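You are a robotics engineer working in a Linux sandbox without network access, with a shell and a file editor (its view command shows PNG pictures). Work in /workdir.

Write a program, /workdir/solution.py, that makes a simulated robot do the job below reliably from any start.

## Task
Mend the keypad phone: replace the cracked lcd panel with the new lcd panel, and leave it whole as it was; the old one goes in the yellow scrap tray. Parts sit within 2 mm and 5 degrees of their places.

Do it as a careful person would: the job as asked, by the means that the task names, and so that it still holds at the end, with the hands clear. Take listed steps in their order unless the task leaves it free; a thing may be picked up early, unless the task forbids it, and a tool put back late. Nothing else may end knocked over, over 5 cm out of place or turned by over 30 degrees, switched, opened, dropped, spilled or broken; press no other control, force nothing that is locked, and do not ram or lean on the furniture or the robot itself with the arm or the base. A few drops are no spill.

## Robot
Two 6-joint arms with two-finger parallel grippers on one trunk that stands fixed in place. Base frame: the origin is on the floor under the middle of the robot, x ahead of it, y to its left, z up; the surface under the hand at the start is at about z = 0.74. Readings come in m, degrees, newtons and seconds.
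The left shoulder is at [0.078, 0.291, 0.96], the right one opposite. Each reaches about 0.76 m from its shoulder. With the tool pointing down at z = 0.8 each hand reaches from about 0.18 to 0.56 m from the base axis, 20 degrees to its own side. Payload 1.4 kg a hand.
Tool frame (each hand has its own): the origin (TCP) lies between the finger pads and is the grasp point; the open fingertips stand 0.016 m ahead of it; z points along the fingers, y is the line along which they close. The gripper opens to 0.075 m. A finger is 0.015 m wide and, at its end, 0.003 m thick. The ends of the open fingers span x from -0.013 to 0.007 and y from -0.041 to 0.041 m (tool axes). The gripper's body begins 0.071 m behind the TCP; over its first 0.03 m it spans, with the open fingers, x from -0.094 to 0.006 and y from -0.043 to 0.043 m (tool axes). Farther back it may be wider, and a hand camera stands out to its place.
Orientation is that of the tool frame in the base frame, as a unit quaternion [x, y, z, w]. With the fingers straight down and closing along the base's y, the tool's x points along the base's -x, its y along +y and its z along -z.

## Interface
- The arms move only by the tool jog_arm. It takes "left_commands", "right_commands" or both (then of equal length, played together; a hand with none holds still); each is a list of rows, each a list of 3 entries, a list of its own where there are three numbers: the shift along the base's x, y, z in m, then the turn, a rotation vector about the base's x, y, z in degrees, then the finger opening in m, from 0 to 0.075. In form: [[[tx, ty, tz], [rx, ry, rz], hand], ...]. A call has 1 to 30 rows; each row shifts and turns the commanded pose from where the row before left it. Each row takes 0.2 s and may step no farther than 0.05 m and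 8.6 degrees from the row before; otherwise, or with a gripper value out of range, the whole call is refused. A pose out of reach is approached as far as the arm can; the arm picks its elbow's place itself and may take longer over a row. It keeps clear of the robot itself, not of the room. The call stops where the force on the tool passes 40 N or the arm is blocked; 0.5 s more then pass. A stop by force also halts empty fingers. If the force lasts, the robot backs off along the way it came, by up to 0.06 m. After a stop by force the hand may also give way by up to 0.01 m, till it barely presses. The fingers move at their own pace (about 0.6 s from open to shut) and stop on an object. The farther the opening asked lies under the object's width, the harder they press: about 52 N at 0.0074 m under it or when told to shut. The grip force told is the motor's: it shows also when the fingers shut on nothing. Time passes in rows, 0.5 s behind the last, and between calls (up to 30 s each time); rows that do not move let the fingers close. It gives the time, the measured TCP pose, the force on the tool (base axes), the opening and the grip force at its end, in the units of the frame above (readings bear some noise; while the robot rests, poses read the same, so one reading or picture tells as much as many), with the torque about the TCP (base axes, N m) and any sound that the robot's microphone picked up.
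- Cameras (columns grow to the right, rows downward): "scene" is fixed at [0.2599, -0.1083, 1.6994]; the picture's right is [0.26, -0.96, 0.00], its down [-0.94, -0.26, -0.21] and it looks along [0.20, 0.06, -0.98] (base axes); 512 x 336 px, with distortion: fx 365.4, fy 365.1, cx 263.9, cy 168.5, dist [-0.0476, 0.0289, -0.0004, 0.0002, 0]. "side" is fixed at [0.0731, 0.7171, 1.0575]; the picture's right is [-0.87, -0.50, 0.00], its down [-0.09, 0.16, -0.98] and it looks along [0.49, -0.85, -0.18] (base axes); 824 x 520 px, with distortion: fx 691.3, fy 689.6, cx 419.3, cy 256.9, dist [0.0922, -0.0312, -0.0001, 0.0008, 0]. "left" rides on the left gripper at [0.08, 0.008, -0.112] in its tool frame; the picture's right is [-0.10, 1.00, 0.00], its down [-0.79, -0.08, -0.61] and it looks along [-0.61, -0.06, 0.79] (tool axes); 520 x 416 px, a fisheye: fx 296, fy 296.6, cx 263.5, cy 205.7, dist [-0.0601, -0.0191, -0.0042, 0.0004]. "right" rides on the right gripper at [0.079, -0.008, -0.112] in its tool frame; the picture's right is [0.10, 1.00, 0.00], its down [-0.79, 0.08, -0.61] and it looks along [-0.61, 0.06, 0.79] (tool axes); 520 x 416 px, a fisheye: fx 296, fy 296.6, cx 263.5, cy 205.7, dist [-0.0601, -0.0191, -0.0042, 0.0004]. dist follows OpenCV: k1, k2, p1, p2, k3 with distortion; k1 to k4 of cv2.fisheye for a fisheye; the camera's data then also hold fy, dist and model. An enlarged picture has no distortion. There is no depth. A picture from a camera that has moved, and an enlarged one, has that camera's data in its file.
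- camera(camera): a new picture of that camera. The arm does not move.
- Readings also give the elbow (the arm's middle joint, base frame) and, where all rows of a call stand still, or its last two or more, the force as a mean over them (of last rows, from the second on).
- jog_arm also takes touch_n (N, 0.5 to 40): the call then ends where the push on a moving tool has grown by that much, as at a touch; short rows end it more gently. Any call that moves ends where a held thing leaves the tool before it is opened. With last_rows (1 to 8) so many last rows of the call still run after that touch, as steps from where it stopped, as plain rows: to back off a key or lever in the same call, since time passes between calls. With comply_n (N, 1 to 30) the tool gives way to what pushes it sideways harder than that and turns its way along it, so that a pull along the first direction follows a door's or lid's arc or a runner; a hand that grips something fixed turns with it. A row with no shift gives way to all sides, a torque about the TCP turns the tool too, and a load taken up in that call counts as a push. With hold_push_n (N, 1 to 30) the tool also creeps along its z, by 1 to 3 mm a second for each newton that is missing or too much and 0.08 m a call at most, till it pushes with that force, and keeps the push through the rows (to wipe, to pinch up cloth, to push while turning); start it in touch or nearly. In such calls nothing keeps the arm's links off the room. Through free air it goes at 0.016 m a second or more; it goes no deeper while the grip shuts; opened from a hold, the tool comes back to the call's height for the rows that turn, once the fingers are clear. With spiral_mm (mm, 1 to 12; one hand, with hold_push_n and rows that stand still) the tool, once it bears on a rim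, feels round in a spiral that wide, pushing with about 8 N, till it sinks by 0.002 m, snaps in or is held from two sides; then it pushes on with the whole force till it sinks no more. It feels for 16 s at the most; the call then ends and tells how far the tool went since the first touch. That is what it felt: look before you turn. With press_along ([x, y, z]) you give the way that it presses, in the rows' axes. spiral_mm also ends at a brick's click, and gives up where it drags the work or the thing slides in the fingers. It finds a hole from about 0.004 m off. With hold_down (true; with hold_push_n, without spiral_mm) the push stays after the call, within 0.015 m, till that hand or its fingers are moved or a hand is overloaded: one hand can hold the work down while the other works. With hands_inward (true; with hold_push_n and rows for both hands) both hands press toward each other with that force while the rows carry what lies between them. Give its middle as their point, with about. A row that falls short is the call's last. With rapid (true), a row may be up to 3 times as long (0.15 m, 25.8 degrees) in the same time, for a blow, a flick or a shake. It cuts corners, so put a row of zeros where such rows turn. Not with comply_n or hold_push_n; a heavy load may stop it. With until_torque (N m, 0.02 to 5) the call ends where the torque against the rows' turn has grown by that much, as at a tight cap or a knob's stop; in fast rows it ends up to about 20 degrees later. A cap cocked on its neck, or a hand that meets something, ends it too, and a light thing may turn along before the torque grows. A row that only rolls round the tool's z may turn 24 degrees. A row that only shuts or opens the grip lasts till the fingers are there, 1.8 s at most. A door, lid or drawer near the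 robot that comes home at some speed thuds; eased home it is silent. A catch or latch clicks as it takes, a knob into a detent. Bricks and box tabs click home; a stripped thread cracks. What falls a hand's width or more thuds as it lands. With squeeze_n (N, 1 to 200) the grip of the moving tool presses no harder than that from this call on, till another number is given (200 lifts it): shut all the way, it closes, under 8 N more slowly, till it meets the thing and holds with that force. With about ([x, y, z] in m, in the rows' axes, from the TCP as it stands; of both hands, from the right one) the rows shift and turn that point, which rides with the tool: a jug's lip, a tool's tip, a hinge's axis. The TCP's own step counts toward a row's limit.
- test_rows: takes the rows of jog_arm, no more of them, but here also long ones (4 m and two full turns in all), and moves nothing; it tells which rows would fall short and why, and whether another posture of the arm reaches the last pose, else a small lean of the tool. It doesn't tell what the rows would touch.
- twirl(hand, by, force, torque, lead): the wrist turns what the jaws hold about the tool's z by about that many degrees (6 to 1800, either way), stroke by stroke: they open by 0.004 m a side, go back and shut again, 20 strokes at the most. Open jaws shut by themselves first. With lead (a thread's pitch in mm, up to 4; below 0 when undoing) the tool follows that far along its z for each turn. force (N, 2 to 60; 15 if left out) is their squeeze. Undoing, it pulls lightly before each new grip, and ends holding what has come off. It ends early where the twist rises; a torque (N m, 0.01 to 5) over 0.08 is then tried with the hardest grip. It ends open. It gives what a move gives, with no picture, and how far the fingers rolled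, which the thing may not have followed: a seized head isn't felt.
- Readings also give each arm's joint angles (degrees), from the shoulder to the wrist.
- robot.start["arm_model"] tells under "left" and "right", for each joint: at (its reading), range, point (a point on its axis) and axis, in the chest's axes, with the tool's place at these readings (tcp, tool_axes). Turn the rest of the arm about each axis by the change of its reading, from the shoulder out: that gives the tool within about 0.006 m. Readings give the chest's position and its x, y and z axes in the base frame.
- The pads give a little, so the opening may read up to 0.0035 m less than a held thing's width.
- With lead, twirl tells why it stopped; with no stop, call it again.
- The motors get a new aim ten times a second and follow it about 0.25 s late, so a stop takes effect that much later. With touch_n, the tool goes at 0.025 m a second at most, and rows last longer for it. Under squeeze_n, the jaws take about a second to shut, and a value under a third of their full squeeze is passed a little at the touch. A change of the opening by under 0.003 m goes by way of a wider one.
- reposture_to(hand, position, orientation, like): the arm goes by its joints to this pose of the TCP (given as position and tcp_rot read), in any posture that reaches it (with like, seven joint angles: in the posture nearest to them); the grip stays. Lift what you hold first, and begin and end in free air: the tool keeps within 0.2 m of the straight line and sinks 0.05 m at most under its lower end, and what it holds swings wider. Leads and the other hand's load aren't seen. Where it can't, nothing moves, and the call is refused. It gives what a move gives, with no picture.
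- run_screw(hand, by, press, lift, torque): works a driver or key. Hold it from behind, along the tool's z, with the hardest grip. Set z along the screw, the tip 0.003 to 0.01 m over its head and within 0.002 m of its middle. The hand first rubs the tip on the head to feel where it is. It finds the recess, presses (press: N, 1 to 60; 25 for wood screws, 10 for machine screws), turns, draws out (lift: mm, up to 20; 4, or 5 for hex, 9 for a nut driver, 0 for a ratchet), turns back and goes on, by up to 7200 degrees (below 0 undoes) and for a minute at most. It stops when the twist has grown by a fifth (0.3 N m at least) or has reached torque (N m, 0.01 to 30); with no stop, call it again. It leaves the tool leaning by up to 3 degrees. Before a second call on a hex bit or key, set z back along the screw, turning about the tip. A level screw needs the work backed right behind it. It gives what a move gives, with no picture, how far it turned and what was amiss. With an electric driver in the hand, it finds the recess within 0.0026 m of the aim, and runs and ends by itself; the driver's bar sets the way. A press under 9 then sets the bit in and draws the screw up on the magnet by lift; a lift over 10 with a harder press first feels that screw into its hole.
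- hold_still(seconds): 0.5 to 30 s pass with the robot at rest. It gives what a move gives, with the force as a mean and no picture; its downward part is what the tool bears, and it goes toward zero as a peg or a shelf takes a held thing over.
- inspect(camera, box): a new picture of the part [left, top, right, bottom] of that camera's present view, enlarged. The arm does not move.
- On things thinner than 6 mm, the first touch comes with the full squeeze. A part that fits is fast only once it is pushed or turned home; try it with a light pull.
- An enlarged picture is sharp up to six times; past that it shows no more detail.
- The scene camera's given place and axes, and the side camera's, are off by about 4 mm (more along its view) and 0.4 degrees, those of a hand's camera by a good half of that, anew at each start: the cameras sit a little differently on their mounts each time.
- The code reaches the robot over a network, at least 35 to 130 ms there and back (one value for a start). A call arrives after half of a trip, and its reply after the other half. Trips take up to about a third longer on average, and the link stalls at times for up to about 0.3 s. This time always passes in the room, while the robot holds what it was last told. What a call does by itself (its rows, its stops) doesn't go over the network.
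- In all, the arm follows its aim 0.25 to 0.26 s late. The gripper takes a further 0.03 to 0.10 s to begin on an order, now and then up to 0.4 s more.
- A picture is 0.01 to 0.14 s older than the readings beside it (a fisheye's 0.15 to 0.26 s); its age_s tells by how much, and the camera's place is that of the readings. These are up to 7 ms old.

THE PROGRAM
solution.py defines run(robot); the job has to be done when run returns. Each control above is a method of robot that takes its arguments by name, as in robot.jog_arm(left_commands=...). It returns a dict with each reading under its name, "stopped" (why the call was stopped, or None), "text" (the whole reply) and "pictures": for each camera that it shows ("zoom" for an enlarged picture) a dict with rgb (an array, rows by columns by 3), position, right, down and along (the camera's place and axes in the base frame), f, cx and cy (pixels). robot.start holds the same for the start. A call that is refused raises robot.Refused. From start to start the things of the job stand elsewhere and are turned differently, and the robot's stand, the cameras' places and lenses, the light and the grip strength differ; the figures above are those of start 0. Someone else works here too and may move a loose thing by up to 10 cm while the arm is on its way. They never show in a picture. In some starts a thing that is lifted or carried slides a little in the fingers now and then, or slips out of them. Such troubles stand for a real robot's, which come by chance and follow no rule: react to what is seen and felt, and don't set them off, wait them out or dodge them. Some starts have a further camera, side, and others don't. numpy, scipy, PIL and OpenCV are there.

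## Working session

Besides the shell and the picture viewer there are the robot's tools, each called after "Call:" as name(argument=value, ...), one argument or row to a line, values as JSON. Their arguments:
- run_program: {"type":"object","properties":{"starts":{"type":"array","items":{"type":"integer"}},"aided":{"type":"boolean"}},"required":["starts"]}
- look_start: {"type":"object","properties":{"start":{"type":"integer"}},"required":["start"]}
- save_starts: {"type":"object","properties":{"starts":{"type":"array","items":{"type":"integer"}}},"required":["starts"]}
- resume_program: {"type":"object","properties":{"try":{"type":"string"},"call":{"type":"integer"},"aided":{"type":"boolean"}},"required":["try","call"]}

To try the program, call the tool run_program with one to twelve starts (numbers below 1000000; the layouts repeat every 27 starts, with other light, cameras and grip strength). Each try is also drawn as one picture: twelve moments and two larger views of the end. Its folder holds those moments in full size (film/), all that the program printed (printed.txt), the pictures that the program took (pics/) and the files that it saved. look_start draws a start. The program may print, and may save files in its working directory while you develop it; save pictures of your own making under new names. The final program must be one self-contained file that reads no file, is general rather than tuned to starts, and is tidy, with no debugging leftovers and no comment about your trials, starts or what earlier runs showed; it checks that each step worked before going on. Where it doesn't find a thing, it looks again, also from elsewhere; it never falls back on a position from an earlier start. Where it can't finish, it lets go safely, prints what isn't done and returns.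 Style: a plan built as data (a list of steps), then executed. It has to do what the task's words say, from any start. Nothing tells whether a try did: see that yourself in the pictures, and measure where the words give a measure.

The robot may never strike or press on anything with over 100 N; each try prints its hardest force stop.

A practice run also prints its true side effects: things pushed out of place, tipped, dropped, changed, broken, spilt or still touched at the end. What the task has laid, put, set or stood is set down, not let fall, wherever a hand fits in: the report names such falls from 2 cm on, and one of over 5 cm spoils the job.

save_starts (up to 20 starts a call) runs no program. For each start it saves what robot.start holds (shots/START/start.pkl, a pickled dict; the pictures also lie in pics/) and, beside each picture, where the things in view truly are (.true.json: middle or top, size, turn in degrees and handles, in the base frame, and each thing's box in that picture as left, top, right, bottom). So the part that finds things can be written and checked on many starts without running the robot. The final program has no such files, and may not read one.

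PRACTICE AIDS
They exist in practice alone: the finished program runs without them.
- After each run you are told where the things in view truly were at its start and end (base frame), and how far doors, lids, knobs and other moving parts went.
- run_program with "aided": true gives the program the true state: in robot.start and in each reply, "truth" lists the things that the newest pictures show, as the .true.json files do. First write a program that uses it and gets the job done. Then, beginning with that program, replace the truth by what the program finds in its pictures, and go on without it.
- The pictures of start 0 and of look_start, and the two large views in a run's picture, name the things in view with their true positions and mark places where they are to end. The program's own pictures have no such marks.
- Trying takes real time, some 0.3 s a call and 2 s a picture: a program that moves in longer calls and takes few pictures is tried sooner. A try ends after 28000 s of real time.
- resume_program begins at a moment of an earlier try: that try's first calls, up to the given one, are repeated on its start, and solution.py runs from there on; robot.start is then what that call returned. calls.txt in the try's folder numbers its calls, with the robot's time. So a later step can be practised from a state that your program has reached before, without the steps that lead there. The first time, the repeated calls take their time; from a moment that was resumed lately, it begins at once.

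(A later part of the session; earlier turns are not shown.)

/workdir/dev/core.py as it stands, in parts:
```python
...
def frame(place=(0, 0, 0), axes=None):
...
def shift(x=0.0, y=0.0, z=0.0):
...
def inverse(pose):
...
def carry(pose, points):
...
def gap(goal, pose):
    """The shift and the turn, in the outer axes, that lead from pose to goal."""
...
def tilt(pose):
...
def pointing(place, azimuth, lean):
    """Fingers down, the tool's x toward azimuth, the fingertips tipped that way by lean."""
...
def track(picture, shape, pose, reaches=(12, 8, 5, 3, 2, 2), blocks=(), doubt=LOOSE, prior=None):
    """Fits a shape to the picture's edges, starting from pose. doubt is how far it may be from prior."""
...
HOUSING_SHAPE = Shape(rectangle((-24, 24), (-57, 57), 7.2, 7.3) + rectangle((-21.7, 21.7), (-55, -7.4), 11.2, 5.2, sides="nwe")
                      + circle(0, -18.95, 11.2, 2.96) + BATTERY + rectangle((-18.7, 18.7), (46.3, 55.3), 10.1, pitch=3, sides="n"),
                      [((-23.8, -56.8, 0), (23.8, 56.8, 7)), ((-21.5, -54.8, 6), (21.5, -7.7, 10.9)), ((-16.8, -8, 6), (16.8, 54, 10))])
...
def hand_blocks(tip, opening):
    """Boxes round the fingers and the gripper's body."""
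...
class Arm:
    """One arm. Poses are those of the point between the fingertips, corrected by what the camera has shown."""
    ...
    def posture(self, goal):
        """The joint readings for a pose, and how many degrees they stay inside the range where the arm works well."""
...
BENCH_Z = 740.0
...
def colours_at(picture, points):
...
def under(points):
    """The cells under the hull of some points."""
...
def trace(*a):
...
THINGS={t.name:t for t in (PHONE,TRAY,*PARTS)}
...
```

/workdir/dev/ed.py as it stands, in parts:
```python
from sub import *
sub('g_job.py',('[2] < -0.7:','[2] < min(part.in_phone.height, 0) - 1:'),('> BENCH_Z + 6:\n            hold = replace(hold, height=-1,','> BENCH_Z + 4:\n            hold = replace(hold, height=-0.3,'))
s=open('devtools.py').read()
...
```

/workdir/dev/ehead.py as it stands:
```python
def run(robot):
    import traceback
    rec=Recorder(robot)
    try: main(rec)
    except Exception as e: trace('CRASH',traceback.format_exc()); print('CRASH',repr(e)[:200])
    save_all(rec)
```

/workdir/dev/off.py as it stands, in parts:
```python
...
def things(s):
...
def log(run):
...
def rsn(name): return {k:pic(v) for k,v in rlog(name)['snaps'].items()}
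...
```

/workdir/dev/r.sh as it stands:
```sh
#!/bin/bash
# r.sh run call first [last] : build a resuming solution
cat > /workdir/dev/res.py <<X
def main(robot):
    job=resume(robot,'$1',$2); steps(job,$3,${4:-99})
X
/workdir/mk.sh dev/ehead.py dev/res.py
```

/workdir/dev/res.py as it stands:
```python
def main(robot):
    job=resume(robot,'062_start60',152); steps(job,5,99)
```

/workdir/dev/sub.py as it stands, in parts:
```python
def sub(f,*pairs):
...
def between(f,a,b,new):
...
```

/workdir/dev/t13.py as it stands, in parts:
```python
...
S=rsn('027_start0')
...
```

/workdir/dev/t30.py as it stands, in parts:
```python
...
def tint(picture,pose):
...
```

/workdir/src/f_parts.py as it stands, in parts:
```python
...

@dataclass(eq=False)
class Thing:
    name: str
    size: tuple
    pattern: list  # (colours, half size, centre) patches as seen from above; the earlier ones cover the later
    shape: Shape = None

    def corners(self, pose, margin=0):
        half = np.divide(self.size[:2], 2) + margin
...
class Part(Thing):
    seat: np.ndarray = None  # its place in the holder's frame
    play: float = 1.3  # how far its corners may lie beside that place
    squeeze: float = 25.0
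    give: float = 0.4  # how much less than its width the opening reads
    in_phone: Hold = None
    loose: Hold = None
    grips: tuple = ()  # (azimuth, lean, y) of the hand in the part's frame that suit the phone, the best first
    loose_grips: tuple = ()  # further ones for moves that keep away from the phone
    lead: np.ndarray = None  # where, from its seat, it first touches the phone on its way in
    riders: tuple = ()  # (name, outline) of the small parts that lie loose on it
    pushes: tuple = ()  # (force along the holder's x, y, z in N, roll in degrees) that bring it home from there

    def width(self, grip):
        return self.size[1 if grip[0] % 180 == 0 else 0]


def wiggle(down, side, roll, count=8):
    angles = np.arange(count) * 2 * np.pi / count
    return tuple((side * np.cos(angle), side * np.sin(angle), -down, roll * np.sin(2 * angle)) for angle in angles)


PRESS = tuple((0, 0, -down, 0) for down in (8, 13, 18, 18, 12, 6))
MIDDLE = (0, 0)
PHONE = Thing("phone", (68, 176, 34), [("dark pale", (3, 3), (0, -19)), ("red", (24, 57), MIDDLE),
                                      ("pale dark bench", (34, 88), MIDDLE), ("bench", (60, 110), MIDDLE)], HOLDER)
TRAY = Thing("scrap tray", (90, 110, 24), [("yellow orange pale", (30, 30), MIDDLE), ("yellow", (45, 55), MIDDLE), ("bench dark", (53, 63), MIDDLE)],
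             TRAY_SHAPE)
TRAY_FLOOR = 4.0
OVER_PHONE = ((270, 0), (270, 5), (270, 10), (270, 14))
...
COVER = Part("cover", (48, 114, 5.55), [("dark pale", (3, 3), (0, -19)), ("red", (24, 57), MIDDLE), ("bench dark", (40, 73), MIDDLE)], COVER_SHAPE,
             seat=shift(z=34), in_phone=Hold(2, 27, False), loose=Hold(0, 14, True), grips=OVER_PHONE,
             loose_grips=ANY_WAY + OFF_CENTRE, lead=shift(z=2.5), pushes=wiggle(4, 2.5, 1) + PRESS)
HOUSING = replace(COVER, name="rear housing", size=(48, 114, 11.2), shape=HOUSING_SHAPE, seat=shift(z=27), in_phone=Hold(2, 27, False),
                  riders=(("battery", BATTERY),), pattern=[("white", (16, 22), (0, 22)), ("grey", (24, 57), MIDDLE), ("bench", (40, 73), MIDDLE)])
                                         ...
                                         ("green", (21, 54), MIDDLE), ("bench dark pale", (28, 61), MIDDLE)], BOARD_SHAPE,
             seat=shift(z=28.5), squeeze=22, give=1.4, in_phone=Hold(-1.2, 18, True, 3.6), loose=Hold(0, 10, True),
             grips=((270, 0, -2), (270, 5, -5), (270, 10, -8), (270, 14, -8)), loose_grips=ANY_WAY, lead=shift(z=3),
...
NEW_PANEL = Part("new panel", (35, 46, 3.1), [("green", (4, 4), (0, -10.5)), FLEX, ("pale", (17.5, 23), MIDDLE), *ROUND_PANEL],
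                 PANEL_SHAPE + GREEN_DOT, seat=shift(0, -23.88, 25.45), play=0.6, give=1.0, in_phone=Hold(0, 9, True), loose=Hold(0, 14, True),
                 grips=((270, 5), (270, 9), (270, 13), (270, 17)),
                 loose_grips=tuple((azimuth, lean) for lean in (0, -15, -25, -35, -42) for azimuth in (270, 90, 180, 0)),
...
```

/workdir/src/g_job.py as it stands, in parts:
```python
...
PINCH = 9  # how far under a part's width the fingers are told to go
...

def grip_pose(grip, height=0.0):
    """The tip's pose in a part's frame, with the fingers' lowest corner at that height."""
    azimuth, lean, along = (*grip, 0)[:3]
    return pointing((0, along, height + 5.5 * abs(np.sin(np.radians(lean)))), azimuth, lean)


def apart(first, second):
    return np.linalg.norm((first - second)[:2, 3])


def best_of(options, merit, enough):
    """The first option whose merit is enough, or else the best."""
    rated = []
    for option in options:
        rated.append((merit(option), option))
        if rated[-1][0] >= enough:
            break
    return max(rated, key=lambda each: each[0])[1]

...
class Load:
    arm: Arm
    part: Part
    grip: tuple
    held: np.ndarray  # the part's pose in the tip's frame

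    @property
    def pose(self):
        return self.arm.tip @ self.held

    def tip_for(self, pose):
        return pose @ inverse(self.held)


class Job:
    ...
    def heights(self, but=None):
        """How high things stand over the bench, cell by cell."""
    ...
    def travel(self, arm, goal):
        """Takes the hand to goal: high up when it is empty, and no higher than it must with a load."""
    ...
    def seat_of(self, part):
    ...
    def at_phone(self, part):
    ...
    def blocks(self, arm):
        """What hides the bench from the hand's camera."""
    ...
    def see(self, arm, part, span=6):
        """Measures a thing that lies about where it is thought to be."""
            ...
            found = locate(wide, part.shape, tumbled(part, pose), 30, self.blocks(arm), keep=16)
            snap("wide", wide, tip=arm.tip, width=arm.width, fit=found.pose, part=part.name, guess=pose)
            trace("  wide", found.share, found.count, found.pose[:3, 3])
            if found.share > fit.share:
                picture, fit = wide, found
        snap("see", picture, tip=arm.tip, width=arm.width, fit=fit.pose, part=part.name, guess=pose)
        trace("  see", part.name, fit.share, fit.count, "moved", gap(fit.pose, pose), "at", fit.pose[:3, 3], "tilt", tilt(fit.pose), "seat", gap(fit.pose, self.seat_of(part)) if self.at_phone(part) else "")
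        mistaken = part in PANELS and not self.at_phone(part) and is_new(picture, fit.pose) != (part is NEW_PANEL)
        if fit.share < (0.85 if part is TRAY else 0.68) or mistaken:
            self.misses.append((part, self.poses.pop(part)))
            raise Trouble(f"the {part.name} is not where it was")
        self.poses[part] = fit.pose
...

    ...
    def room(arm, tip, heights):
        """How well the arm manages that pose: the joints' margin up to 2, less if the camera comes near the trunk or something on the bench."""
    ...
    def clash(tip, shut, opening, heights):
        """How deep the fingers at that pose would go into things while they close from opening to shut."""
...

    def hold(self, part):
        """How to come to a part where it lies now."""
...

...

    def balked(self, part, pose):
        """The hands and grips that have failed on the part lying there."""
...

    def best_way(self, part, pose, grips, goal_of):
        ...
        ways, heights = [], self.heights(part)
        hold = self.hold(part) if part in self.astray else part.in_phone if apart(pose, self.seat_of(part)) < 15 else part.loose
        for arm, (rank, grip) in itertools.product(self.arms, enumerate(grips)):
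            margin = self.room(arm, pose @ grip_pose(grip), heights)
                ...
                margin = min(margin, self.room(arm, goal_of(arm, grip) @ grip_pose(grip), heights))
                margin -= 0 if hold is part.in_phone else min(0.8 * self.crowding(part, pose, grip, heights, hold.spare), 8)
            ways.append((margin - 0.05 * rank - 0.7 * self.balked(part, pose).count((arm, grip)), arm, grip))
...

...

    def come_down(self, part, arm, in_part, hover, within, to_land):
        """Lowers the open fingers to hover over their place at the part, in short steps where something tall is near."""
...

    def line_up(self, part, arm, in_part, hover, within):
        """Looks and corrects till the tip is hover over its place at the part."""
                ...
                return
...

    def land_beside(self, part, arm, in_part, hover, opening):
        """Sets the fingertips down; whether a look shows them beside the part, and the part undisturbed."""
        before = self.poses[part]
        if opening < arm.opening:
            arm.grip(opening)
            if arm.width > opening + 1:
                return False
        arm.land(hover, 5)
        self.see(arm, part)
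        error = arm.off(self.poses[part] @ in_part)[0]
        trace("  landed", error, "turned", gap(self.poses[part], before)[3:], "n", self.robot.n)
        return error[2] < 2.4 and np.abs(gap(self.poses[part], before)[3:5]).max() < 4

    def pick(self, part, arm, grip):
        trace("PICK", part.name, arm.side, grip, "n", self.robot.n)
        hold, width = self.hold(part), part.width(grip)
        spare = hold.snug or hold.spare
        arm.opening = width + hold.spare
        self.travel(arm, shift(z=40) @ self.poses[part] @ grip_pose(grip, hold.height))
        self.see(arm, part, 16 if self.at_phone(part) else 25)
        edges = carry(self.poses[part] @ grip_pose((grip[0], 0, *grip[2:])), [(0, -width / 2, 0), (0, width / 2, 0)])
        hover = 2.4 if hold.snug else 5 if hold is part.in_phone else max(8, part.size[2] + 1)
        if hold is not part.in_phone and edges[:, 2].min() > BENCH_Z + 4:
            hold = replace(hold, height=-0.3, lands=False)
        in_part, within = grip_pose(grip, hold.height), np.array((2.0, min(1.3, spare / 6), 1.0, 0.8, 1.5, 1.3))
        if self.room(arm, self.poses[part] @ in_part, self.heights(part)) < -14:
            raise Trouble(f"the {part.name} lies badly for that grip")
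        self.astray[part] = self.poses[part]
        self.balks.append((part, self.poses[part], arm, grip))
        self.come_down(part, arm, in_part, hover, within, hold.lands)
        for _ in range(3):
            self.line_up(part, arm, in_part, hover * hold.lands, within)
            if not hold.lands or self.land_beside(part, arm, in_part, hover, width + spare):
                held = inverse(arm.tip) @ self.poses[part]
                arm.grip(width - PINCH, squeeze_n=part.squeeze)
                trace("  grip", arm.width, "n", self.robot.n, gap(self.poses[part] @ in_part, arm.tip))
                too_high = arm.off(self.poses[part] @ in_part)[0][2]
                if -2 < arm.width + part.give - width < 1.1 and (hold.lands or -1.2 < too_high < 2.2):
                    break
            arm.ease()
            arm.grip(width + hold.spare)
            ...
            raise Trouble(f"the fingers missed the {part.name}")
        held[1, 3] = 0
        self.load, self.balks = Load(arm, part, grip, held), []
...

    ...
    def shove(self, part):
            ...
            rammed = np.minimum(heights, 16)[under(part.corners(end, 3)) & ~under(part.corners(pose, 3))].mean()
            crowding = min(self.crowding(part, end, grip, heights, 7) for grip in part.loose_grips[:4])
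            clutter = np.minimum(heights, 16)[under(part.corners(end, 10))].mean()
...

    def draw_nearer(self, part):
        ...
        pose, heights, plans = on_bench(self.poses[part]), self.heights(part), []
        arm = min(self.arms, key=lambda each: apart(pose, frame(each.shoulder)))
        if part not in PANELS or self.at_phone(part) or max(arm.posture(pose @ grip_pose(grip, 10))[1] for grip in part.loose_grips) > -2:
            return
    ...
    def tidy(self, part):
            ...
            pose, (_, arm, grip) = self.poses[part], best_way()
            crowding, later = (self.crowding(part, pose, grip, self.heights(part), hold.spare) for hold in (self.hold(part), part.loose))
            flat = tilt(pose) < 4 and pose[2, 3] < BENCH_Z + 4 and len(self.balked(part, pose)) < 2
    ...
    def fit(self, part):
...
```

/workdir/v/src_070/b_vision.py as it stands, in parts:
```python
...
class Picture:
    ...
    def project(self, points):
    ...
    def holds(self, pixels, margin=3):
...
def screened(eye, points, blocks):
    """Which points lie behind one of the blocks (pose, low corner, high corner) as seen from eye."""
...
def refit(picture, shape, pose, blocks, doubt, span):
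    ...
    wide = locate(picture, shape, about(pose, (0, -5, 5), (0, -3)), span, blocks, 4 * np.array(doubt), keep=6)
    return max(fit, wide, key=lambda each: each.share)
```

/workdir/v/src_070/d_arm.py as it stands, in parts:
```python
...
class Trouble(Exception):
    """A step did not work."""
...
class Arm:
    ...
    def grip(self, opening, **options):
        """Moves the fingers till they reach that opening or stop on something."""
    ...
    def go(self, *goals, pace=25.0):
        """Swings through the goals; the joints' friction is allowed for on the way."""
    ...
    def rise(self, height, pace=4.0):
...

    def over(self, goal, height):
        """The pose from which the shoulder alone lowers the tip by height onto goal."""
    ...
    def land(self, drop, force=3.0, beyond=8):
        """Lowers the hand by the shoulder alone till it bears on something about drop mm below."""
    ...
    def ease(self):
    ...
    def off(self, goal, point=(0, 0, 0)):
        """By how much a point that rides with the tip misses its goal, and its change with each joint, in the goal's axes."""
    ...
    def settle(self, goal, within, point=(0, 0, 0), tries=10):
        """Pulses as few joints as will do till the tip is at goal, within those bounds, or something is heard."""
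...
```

```bash
cd /workdir; cat > /tmp/e.py <<'X'
import sys; sys.path.insert(0,'dev')
from sub import *
sub('b_vision.py',("    return max(fit, wide, key=lambda each: each.share)\n","    return wide if wide.share > fit.share + 0.12 else fit\n"))
sub('d_arm.py',('''    def over(self, goal, height):''','''    def fall(self, tip):
        """How the tip moves, in its own axes, for each mm by which the shoulder lowers it."""
        x, y, z = tip[:3, 3] - self.shoulder
        return np.array([x * z / (x * x + y * y), y * z / (x * x + y * y), -1]) @ tip[:3, :3]

    def over(self, goal, height):'''))
sub('f_parts.py',('''    play: float = 1.3''','''    tint: tuple = None  # colours, and the least share of its top that has them
    play: float = 1.3'''),
 ('''    loose: Hold = None
''','''    spare: float = 14.0  # the opening beyond its width where it lies on the bench
'''),
 ('''seat=shift(z=34), in_phone=Hold(2, 27, False), loose=Hold(0, 14, True), grips''','''seat=shift(z=34), tint=("red", 0.5), in_phone=Hold(2, 27), grips'''),
 ('''shape=HOUSING_SHAPE, seat=shift(z=27), in_phone=Hold(2, 27, False),''','''shape=HOUSING_SHAPE, seat=shift(z=27), tint=("grey pale", 0.68),'''),
 ('''seat=shift(z=28.5), squeeze=22, give=1.4, in_phone=Hold(-1.2, 18, True, 3.6), loose=Hold(0, 10, True),''','''seat=shift(z=28.5), tint=("green", 0.2), squeeze=22, give=1.4, in_phone=Hold(-1.2, 18, 2.4, 3.6), spare=10,'''),
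 ('''seat=shift(0, -23.88, 25.45), play=0.6, give=1.0, in_phone=Hold(0, 9, True), loose=Hold(0, 14, True),
''','''seat=shift(0, -23.88, 25.45), tint=("orange red yellow", 0.03), play=0.6, give=1.0, in_phone=Hold(0, 9, 5),
'''),
 ('''@dataclass
class Hold:
    """How the fingers come to a part."""
    height: float  # of the fingertips over the part's underside
    spare: float  # opening beyond the part's width
    lands: bool  # whether the fingertips are set on what lies beside the part
    snug: float = None  # a smaller spare for that, where it is a narrow ledge
''','''def grip_pose(grip, height=0.0):
    """The tip's pose in a part's frame, with the fingers' lowest corner at that height."""
    azimuth, lean, along = (*grip, 0)[:3]
    return pointing((0, along, height + 5.5 * abs(np.sin(np.radians(lean)))), azimuth, lean)


@dataclass
class Hold:
    """How the fingers come to a part."""
    height: float  # of the fingertips over the part's underside
    spare: float  # opening beyond the part's width
    hover: float = 0.0  # from how high the fingertips are set on what lies beside the part, if they are
    snug: float = None  # a smaller spare for that, where it is a narrow ledge
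    aside: float = 0.0  # how far off the part's middle they begin to close

    def pose(self, grip):
        return grip_pose(grip, self.height) @ shift(y=self.aside)
'''),
 ('''        return self.size[1 if grip[0] % 180 == 0 else 0]
''','''        return self.size[1 if grip[0] % 180 == 0 else 0]

    @property
    def edge(self):
        """How high its sides are."""
        return self.shape.boxes[0][1][2]

    def shows(self, picture, pose, blocks):
        """Whether its colour shows at that pose."""
        points = carry(pose, np.array(list(itertools.product(*2 * [np.linspace(-0.45, 0.45, 20)], [1]))) * (*self.size[:2], self.edge))
        colours = colours_at(picture, points[None])
        tinted = np.any([colours[name][0] for name in self.tint[0].split()], axis=0)
        shown = picture.holds(picture.project(points)) & ~screened(picture.pose[:3, 3], points, blocks)
        return tinted[shown].sum() > self.tint[1] * shown.sum()
'''))
sub('g_job.py',('''def grip_pose(grip, height=0.0):
    """The tip's pose in a part's frame, with the fingers' lowest corner at that height."""
    azimuth, lean, along = (*grip, 0)[:3]
    return pointing((0, along, height + 5.5 * abs(np.sin(np.radians(lean)))), azimuth, lean)


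''',''),
('''        if fit.share < (0.85 if part is TRAY else 0.68) or mistaken:
''','''        if fit.share < 0.85 if part is TRAY else fit.share < 0.68 or mistaken or not part.shows(picture, fit.pose, self.blocks(arm)):
'''),
('''        hold = self.hold(part) if part in self.astray else part.in_phone if apart(pose, self.seat_of(part)) < 15 else part.loose
''',''),
('''margin -= 0 if hold is part.in_phone else min(0.8 * self.crowding(part, pose, grip, heights, hold.spare), 8)''','''margin -= min(0.8 * self.crowding(part, pose, arm, grip, heights), 8)'''),
('''crowding = min(self.crowding(part, end, grip, heights, 7) for''','''crowding = min(self.crowding(part, end, self.nearest_arm(end), grip, heights) for'''),
('''(self.crowding(part, pose, grip, self.heights(part), hold.spare) for hold in (self.hold(part), part.loose))''','''(self.crowding(part, pose, arm, grip, self.heights(part), spare) for spare in (None, part.spare))'''),
('''        arm = min(self.arms, key=lambda each: apart(pose, frame(each.shoulder)))
''','''        arm = self.nearest_arm(pose)
'''),
('''    @property
    def between_arms(self):''','''    def nearest_arm(self, pose):
        return min(self.arms, key=lambda arm: apart(pose, frame(arm.shoulder)))

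    @property
    def between_arms(self):'''))
between('g_job.py','    def hold(self, part):','    def balked(','''    def hold(self, part, pose, arm, grip, spare=None):
        """How to come to a part that lies at pose.

        The shoulder lowers the fingers on a slant, so they are aimed to straddle the part as they pass its top edges.
        At a part that leans, the hand sinks on while they close, which takes the lower finger away from it."""
        if part not in self.astray and apart(pose, self.seat_of(part)) < 15:
            return part.in_phone
        spare, width = spare or (7 if part in self.astray else part.spare), part.width(grip)
        square = pose @ grip_pose((grip[0], 0, *grip[2:]))
        slope, (_, sideways, inward) = square[2, 1], arm.fall(square)
        if square[2, 3] - abs(slope) * width / 2 > BENCH_Z + 4:
            return Hold(-0.3, spare)
        lost = np.clip(-slope * sideways, 0, 0.8)
        spare = min(spare / (1 - lost), 75 - width)
        drop = -part.edge * square[2, 2] - abs(slope) * (spare / 2 * (1 - lost) + 3)
        return Hold(part.edge - drop * inward, spare, max(8, drop + 2.5 / max(inward, 0.3)),
                    aside=drop * sideways + np.sign(slope) * lost * spare / 2)

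    def crowding(self, part, pose, arm, grip, heights, spare=None):
        """How deep the fingers would go into other things."""
        hold, width = self.hold(part, pose, arm, grip, spare), part.width(grip)
        tip = pose @ hold.pose(grip)
        return 0 if hold is part.in_phone else max(
            self.clash(tip @ shift(*-height * arm.fall(tip)), width, width + hold.spare + 4, heights) for height in (0, hold.hover))

''')
between('g_job.py','    def come_down(','    def line_up(','''    def come_down(self, part, arm, goal, within):
        """Lowers the open fingers to goal, in short steps where something tall is near the part."""
        half = arm.opening / 2 + 16
        tallest = self.heights(part)[under(carry(goal, corners((-20, -half, 0), (16, half, 0))))].max()
        top = np.clip(BENCH_Z + tallest + 10 - goal[2, 3], 12, 32)
        arm.go(shift(z=top) @ goal, pace=10)
        for height in (*np.arange(top, 12, -8), 0):
            arm.settle(shift(z=height) @ goal, 2 * within)

''')
between('g_job.py','    def land_beside(','        held[1, 3] = 0','''    def land_beside(self, part, arm, in_part, hover, opening):
        """Sets the fingertips down; whether a look shows them beside the part, and the part undisturbed."""
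        before = self.poses[part]
        if opening < arm.opening:
            arm.grip(opening)
            if arm.width > opening + 1:
                return False
        arm.land(hover, 5 + tilt(before) / 12)
        self.see(arm, part)
        error = arm.off(self.poses[part] @ in_part)[0]
        trace("  landed", error, "turned", gap(self.poses[part], before)[3:], "n", self.robot.n)
        return error[2] < 2.4 and np.abs(gap(self.poses[part], before)[3:5]).max() < 4

    def pick(self, part, arm, grip):
        trace("PICK", part.name, arm.side, grip, "n", self.robot.n)
        hold, width = self.hold(part, self.poses[part], arm, grip), part.width(grip)
        arm.opening = width + hold.spare
        self.travel(arm, shift(z=40) @ self.poses[part] @ hold.pose(grip))
        self.see(arm, part, 16 if self.at_phone(part) else 25)
        hold = self.hold(part, self.poses[part], arm, grip)
        trace("  hold", hold.height, hold.spare, hold.hover, hold.aside)
        arm.opening, spare, in_part = width + hold.spare, hold.snug or hold.spare, hold.pose(grip)
        goal, within = self.poses[part] @ in_part, np.array((2.0, min(1.3, spare / 6), 1.0, 0.8, 1.5, 1.3))
        if self.room(arm, goal, self.heights(part)) < -14:
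            raise Trouble(f"the {part.name} lies badly for that grip")
        self.astray[part] = self.poses[part]
        self.balks.append((part, self.poses[part], arm, grip))
        self.come_down(part, arm, arm.over(goal, hold.hover) if hold.hover else shift(z=part.edge + 3 - hold.height) @ goal, within)
        for _ in range(3):
            self.line_up(part, arm, in_part, hold.hover, within)
            if not hold.hover or self.land_beside(part, arm, in_part, hold.hover, width + spare):
                arm.grip(width - PINCH, squeeze_n=part.squeeze)
                trace("  grip", arm.width, "n", self.robot.n, arm.off(self.poses[part] @ in_part)[0])
                too_high = arm.off(self.poses[part] @ in_part)[0][2]
                if -2 < arm.width + part.give - width < 1.1 and (hold.hover or -1.2 < too_high < 2.2):
                    break
            arm.ease()
            arm.grip(width + hold.spare)
            arm.rise((hold.hover or 5) + 2, 3)
        else:
            raise Trouble(f"the fingers missed the {part.name}")
        held = inverse(arm.tip) @ self.poses[part]
''')
X
python3 /tmp/e.py; cat dev/sub.py; grep -n "def dropping" -A32 dev/*.py | head -60; grep -n "def resume" -A25 dev/*.py | head -60; cat mk.sh
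```

```text
def sub(f,*pairs):
    f='/workdir/src/'+f; s=open(f).read()
    for a,b in pairs:
        assert s.count(a)==1,(f,s.count(a),a)
        s=s.replace(a,b)
    open(f,'w').write(s)
def between(f,a,b,new):
    f='/workdir/src/'+f; s=open(f).read(); i=s.index(a); j=s.index(b,i+1) if b else len(s); open(f,'w').write(s[:i]+new+s[j:])
dev/core.py:1709:def dropping(job,choose,salt=0):
dev/core.py-1710-    "opens the fingers in mid-carry where choose(part, count, rng) gives a share of the way"
dev/core.py-1711-    rng=np.random.default_rng(int(job.scene.rgb.sum())%100003+salt); counts={}; travel=job.travel
dev/core.py-1712-    def trav(arm,goal):
dev/core.py-1713-        if not job.load: return travel(arm,goal)
dev/core.py-1714-        part=job.load.part; counts[part]=counts.get(part,0)+1; share=choose(part,counts[part],rng)
dev/core.py-1715-        if share is None: return travel(arm,goal)
dev/core.py-1716-        play=arm.play
dev/core.py-1717-        def cut(aims,**o):
dev/core.py-1718-            del arm.play; k=max(1,int(share*(len(aims)-4))); aims=np.array(aims[:k+3])
dev/core.py-1719-            rows=[]; pose=arm.commanded
dev/core.py-1720-            for i,aim in enumerate(aims):
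dev/core.py-1721-                st=gap(arm.tcp(aim),pose); st=np.r_[st[:3].round(1),st[3:].round(2)]; pose=moved(pose,st)
dev/core.py-1722-                rows.append([(st[:3]/1000).tolist(),st[3:].tolist(),0.0 if i<k else (arm.width+3)/1000])
dev/core.py-1723-            for f in range(0,len(rows),30):
dev/core.py-1724-                arm.read(job.robot.jog_arm(**{arm.side+'_commands':rows[f:f+30]},rapid=True))
dev/core.py-1725-                if arm.reply['stopped']: break
dev/core.py-1726-            arm.aim=aims[-1]; arm.commanded=pose; arm.opening=arm.width; arm.stopped=bool(arm.reply['stopped'])
dev/core.py-1727-            trace('DROPPED',part.name,share,carry(inverse(job.poses[PHONE]),job.load.pose[:3,3]),'n',job.robot.n)
dev/core.py-1728-            raise Trouble('dropped on purpose')
dev/core.py-1729-        arm.play=cut
dev/core.py-1730-        return travel(arm,goal)
dev/core.py-1731-    job.travel=trav
--
dev/devtools.py:52:def dropping(job,choose,salt=0):
dev/devtools.py-53-    "opens the fingers in mid-carry where choose(part, count, rng) gives a share of the way"
dev/devtools.py-54-    rng=np.random.default_rng(int(job.scene.rgb.sum())%100003+salt); counts={}; travel=job.travel
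dev/devtools.py-55-    def trav(arm,goal):
dev/devtools.py-56-        if not job.load: return travel(arm,goal)
dev/devtools.py-57-        part=job.load.part; counts[part]=counts.get(part,0)+1; share=choose(part,counts[part],rng)
dev/devtools.py-58-        if share is None: return travel(arm,goal)
dev/devtools.py-59-        play=arm.play
dev/devtools.py-60-        def cut(aims,**o):
dev/devtools.py-61-            del arm.play; k=max(1,int(share*(len(aims)-4))); aims=np.array(aims[:k+3])
dev/devtools.py-62-            rows=[]; pose=arm.commanded
dev/devtools.py-63-            for i,aim in enumerate(aims):
dev/devtools.py-64-                st=gap(arm.tcp(aim),pose); st=np.r_[st[:3].round(1),st[3:].round(2)]; pose=moved(pose,st)
dev/devtools.py-65-                rows.append([(st[:3]/1000).tolist(),st[3:].tolist(),0.0 if i<k else (arm.width+3)/1000])
dev/devtools.py-66-            for f in range(0,len(rows),30):
dev/devtools.py-67-                arm.read(job.robot.jog_arm(**{arm.side+'_commands':rows[f:f+30]},rapid=True))
dev/devtools.py-68-                if arm.reply['stopped']: break
dev/devtools.py-69-            arm.aim=aims[-1]; arm.commanded=pose; arm.opening=arm.width; arm.stopped=bool(arm.reply['stopped'])
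dev/devtools.py-70-            trace('DROPPED',part.name,share,carry(inverse(job.poses[PHONE]),job.load.pose[:3,3]),'n',job.robot.n)
dev/devtools.py-71-            raise Trouble('dropped on purpose')
dev/devtools.py-72-        arm.play=cut
dev/devtools.py-73-        return travel(arm,goal)
dev/devtools.py-74-    job.travel=trav
--
dev/ed.py:8:def dropping(job,choose,salt=0):
dev/ed.py-9-    "opens the fingers in mid-carry where choose(part, count, rng) gives a share of the way"
dev/ed.py-10-    rng=np.random.default_rng(int(job.scene.rgb.sum())%100003+salt); counts={}; travel=job.travel
dev/ed.py-11-    def trav(arm,goal):
dev/ed.py-12-        if not job.load: return travel(arm,goal)
dev/ed.py-13-        part=job.load.part; counts[part]=counts.get(part,0)+1; share=choose(part,counts[part],rng)
dev/ed.py-14-        if share is None: return travel(arm,goal)
dev/ed.py-15-        play=arm.play
dev/ed.py-16-        def cut(aims,**o):
dev/ed.py-17-            del arm.play; k=max(1,int(share*(len(aims)-4))); aims=np.array(aims[:k+3])
dev/ed.py-18-            poses=[arm.forward(a)[0]@inverse(TCP_TO_TIP) for a in (arm.aim,*aims)]
dev/ed.py-19-            rows=[[(s[:3]/1000).tolist(),s[3:].tolist(),0.0 if i<k else (arm.width+3)/1000] for i,s in enumerate(gap(b,a) for a,b in zip(poses,poses[1:]))]
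dev/core.py:1692:def resume(robot,run,call):
dev/core.py-1693-    d=_pk.load(open('/workdir/runs/%s/log.pkl'%run,'rb')); robot.start=d['start']; robot.n=call
dev/core.py-1694-    st=_pk.loads(d['states'][call]); j=robot.job=Job(robot); j.bare,j.strange=d["room"]; j.__dict__.update(st['more'])
dev/core.py-1695-    for a,v in zip(j.arms,st['arms']): a.__dict__.update(v)
dev/core.py-1696-    j.poses={THINGS[k]:p for k,p in st['poses'].items()}
dev/core.py-1697-    if st['load']: j.load=Load(j.arms[st['load'][0]=='right'],THINGS[st['load'][1]],*st['load'][2:])
dev/core.py-1698-    j.astray={THINGS[k]:p for k,p in st.get('astray',{}).items()}
dev/core.py-1699-    if st.get('bare') is not None: j.bare,j.strange=np.unpackbits(st['bare'])[:2*j.bare.size].reshape(2,*j.bare.shape)>0
dev/core.py-1700-    return j
dev/core.py-1701-def steps(job,first=0,last=99):
dev/core.py-1702-    for step in PLAN[first:last]:
dev/core.py-1703-        trace('=====',step[0],'n',job.robot.n)
dev/core.py-1704-        if not carry_out(job,*step): print('not done:',step[0]); trace('GAVE UP'); return
dev/core.py-1705-    trace('===== end n',job.robot.n)
dev/core.py-1706-def fixed(job,cam,tag,lo,hi,M=None):
dev/core.py-1707-    P=Picture(job.robot.start['pictures'][cam]); p=Picture(job.robot.inspect(camera=cam,box=P.box_round(carry(job.poses[PHONE] if M is None else M,corners(lo,hi)),5))['pictures']['zoom']); snap(tag,p)
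dev/core.py-1708-
dev/core.py-1709-def dropping(job,choose,salt=0):
dev/core.py-1710-    "opens the fingers in mid-carry where choose(part, count, rng) gives a share of the way"
dev/core.py-1711-    rng=np.random.default_rng(int(job.scene.rgb.sum())%100003+salt); counts={}; travel=job.travel
dev/core.py-1712-    def trav(arm,goal):
dev/core.py-1713-        if not job.load: return travel(arm,goal)
dev/core.py-1714-        part=job.load.part; counts[part]=counts.get(part,0)+1; share=choose(part,counts[part],rng)
dev/core.py-1715-        if share is None: return travel(arm,goal)
dev/core.py-1716-        play=arm.play
dev/core.py-1717-        def cut(aims,**o):
--
dev/devtools.py:35:def resume(robot,run,call):
dev/devtools.py-36-    d=_pk.load(open('/workdir/runs/%s/log.pkl'%run,'rb')); robot.start=d['start']; robot.n=call
dev/devtools.py-37-    st=_pk.loads(d['states'][call]); j=robot.job=Job(robot); j.bare,j.strange=d["room"]; j.__dict__.update(st['more'])
dev/devtools.py-38-    for a,v in zip(j.arms,st['arms']): a.__dict__.update(v)
dev/devtools.py-39-    j.poses={THINGS[k]:p for k,p in st['poses'].items()}
dev/devtools.py-40-    if st['load']: j.load=Load(j.arms[st['load'][0]=='right'],THINGS[st['load'][1]],*st['load'][2:])
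dev/devtools.py-41-    j.astray={THINGS[k]:p for k,p in st.get('astray',{}).items()}
dev/devtools.py-42-    if st.get('bare') is not None: j.bare,j.strange=np.unpackbits(st['bare'])[:2*j.bare.size].reshape(2,*j.bare.shape)>0
dev/devtools.py-43-    return j
dev/devtools.py-44-def steps(job,first=0,last=99):
dev/devtools.py-45-    for step in PLAN[first:last]:
dev/devtools.py-46-        trace('=====',step[0],'n',job.robot.n)
dev/devtools.py-47-        if not carry_out(job,*step): print('not done:',step[0]); trace('GAVE UP'); return
dev/devtools.py-48-    trace('===== end n',job.robot.n)
dev/devtools.py-49-def fixed(job,cam,tag,lo,hi,M=None):
dev/devtools.py-50-    P=Picture(job.robot.start['pictures'][cam]); p=Picture(job.robot.inspect(camera=cam,box=P.box_round(carry(job.poses[PHONE] if M is None else M,corners(lo,hi)),5))['pictures']['zoom']); snap(tag,p)
dev/devtools.py-51-
dev/devtools.py-52-def dropping(job,choose,salt=0):
dev/devtools.py-53-    "opens the fingers in mid-carry where choose(part, count, rng) gives a share of the way"
dev/devtools.py-54-    rng=np.random.default_rng(int(job.scene.rgb.sum())%100003+salt); counts={}; travel=job.travel
dev/devtools.py-55-    def trav(arm,goal):
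dev/devtools.py-56-        if not job.load: return travel(arm,goal)
dev/devtools.py-57-        part=job.load.part; counts[part]=counts.get(part,0)+1; share=choose(part,counts[part],rng)
dev/devtools.py-58-        if share is None: return travel(arm,goal)
dev/devtools.py-59-        play=arm.play
dev/devtools.py-60-        def cut(aims,**o):
#!/bin/bash
# dev build: core + dev tools + experiment
cd /workdir; cat src/[a-y]_*.py dev/devtools.py > dev/core.py; cat dev/core.py "$@" > solution.py; python3 -c "import ast;ast.parse(open('solution.py').read())"
```

```bash
cd /workdir; dev/r.sh 070_start85 64 2 3; sed -i 's/job=resume(robot,\(.*\)); steps/job=resume(robot,\1); job.arms[0].stopped=True; job.recover(); steps/' dev/res.py; ./mk.sh dev/ehead.py dev/res.py; cd dev; cat > t72.py <<'X'
from off import *
import glob,os
runs=sorted(os.path.basename(d) for d in glob.glob('../runs/068*')+glob.glob('../runs/070*')+glob.glob('../runs/05[5-9]*'))
n=0
for r in runs:
    try: S=rsn(r)
    except Exception as e: continue
    for k,p in S.items():
        if not hasattr(p,'part') or not k.endswith('see') or p.part=='scrap tray': continue
        part=THINGS[p.part]; bl=hand_blocks(p.tip,p.width); n+=1
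        if not part.shows(p,p.fit,bl): print(r,k,p.part,'%.2f'%track(p,part.shape,p.fit,(2,),bl).share)
print(n)
X
python3 t72.py; python3 - <<'X'
import sys; sys.path.insert(0,'/workdir/dev')
from off import *
class R: pass
r=R(); r.start=log('070_start85')['start']; a=Arm(r,'left')
for pl in ((305,215,740),(490,108,755),(450,-50,740)):
    g=pointing(pl,270,0); a.joints=a.posture(g)[0]; o=a.over(g,5); print(-(inverse(g)@o)[:3,3]/5, a.fall(g))
X
```

```text
055_start48 345see new panel 0.33
055_start49 047see rear housing 0.62
055_start49 139see new panel 0.24
055_start49 379see rear housing 0.35
[-0.15  0.91  1.01] [-0.23  0.65  1.00]
[-0.15  0.43  1.00] [-0.14  0.32  1.00]
[-0.27  0.34  1.00] [-0.23  0.25  1.00]Traceback (most recent call last):
  File "/workdir/dev/t72.py", line 10, in <module>
    part=THINGS[p.part]; bl=hand_blocks(p.tip,p.width); n+=1
         ~~~~~~^^^^^^^^
KeyError: 'back'
```

Call:
resume_program(
  try="070_start85",
  call=64,
)

```text
start 85: the program ran to its end; ended at 172 s after 70 calls; force stops 0; side effects: none; picture: runs/071_start85/film.png
truly, at the start (base frame, m): new lcd panel middle [0.48, -0.13, 0.742], turned -124.0 degrees; front housing middle [0.53, 0.092, 0.768], turned -90.0 degrees; rear housing middle [0.53, 0.092, 0.772], turned -90.0 degrees; red back cover middle [0.53, 0.092, 0.777], turned -90.0 degrees; scrap tray top [0.606, -0.06, 0.744], turned -74.0 degrees; purple cell middle [0.455, -0.233, 0.772], turned 98.0 degrees; purple cell middle [0.455, -0.283, 0.772], turned 145.0 degrees; purple cell middle [0.505, -0.233, 0.772], turned -90.0 degrees; purple cell middle [0.505, -0.283, 0.772], turned -43.0 degrees; purple cell middle [0.455, -0.333, 0.772], turned -168.0 degrees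; purple cell middle [0.505, -0.333, 0.772], turned 4.0 degrees; yellow scrap tray middle [0.606, -0.06, 0.752], turned -74.0 degrees; purple cell middle [0.455, -0.383, 0.772], turned -121.0 degrees; purple cell middle [0.505, -0.383, 0.772], turned 51.0 degrees
truly, at the end (base frame, m): new lcd panel middle [0.48, -0.13, 0.742], turned -124.0 degrees; green main board middle [0.53, 0.092, 0.771], turned -90.0 degrees; tiny loudspeaker middle [0.531, 0.054, 0.772], turned -90.0 degrees; camera module middle [0.53, 0.073, 0.773], turned -90.0 degrees; white flat battery middle [0.495, 0.116, 0.763], turned -94.0 degrees; front housing middle [0.53, 0.092, 0.768], turned -90.0 degrees; rear housing middle [0.496, 0.096, 0.761], turned -94.0 degrees; red back cover middle [0.305, 0.191, 0.743], turned -90.0 degrees; scrap tray top [0.606, -0.06, 0.744], turned -74.0 degrees; yellow scrap tray middle [0.606, -0.06, 0.752], turned -74.0 degrees; leaflet middle [0.806, 0.015, 0.873], turned -92.0 degrees; purple cell middle [0.505, -0.233, 0.772], turned -90.0 degrees; purple cell middle [0.455, -0.233, 0.772], turned 98.0 degrees; purple cell middle [0.455, -0.383, 0.772], turned -121.0 degrees; purple cell middle [0.455, -0.333, 0.772], turned -168.0 degrees; purple cell middle [0.455, -0.283, 0.772], turned 145.0 degrees
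CRASH Trouble('the fingers do not get beside the rear housing')
```

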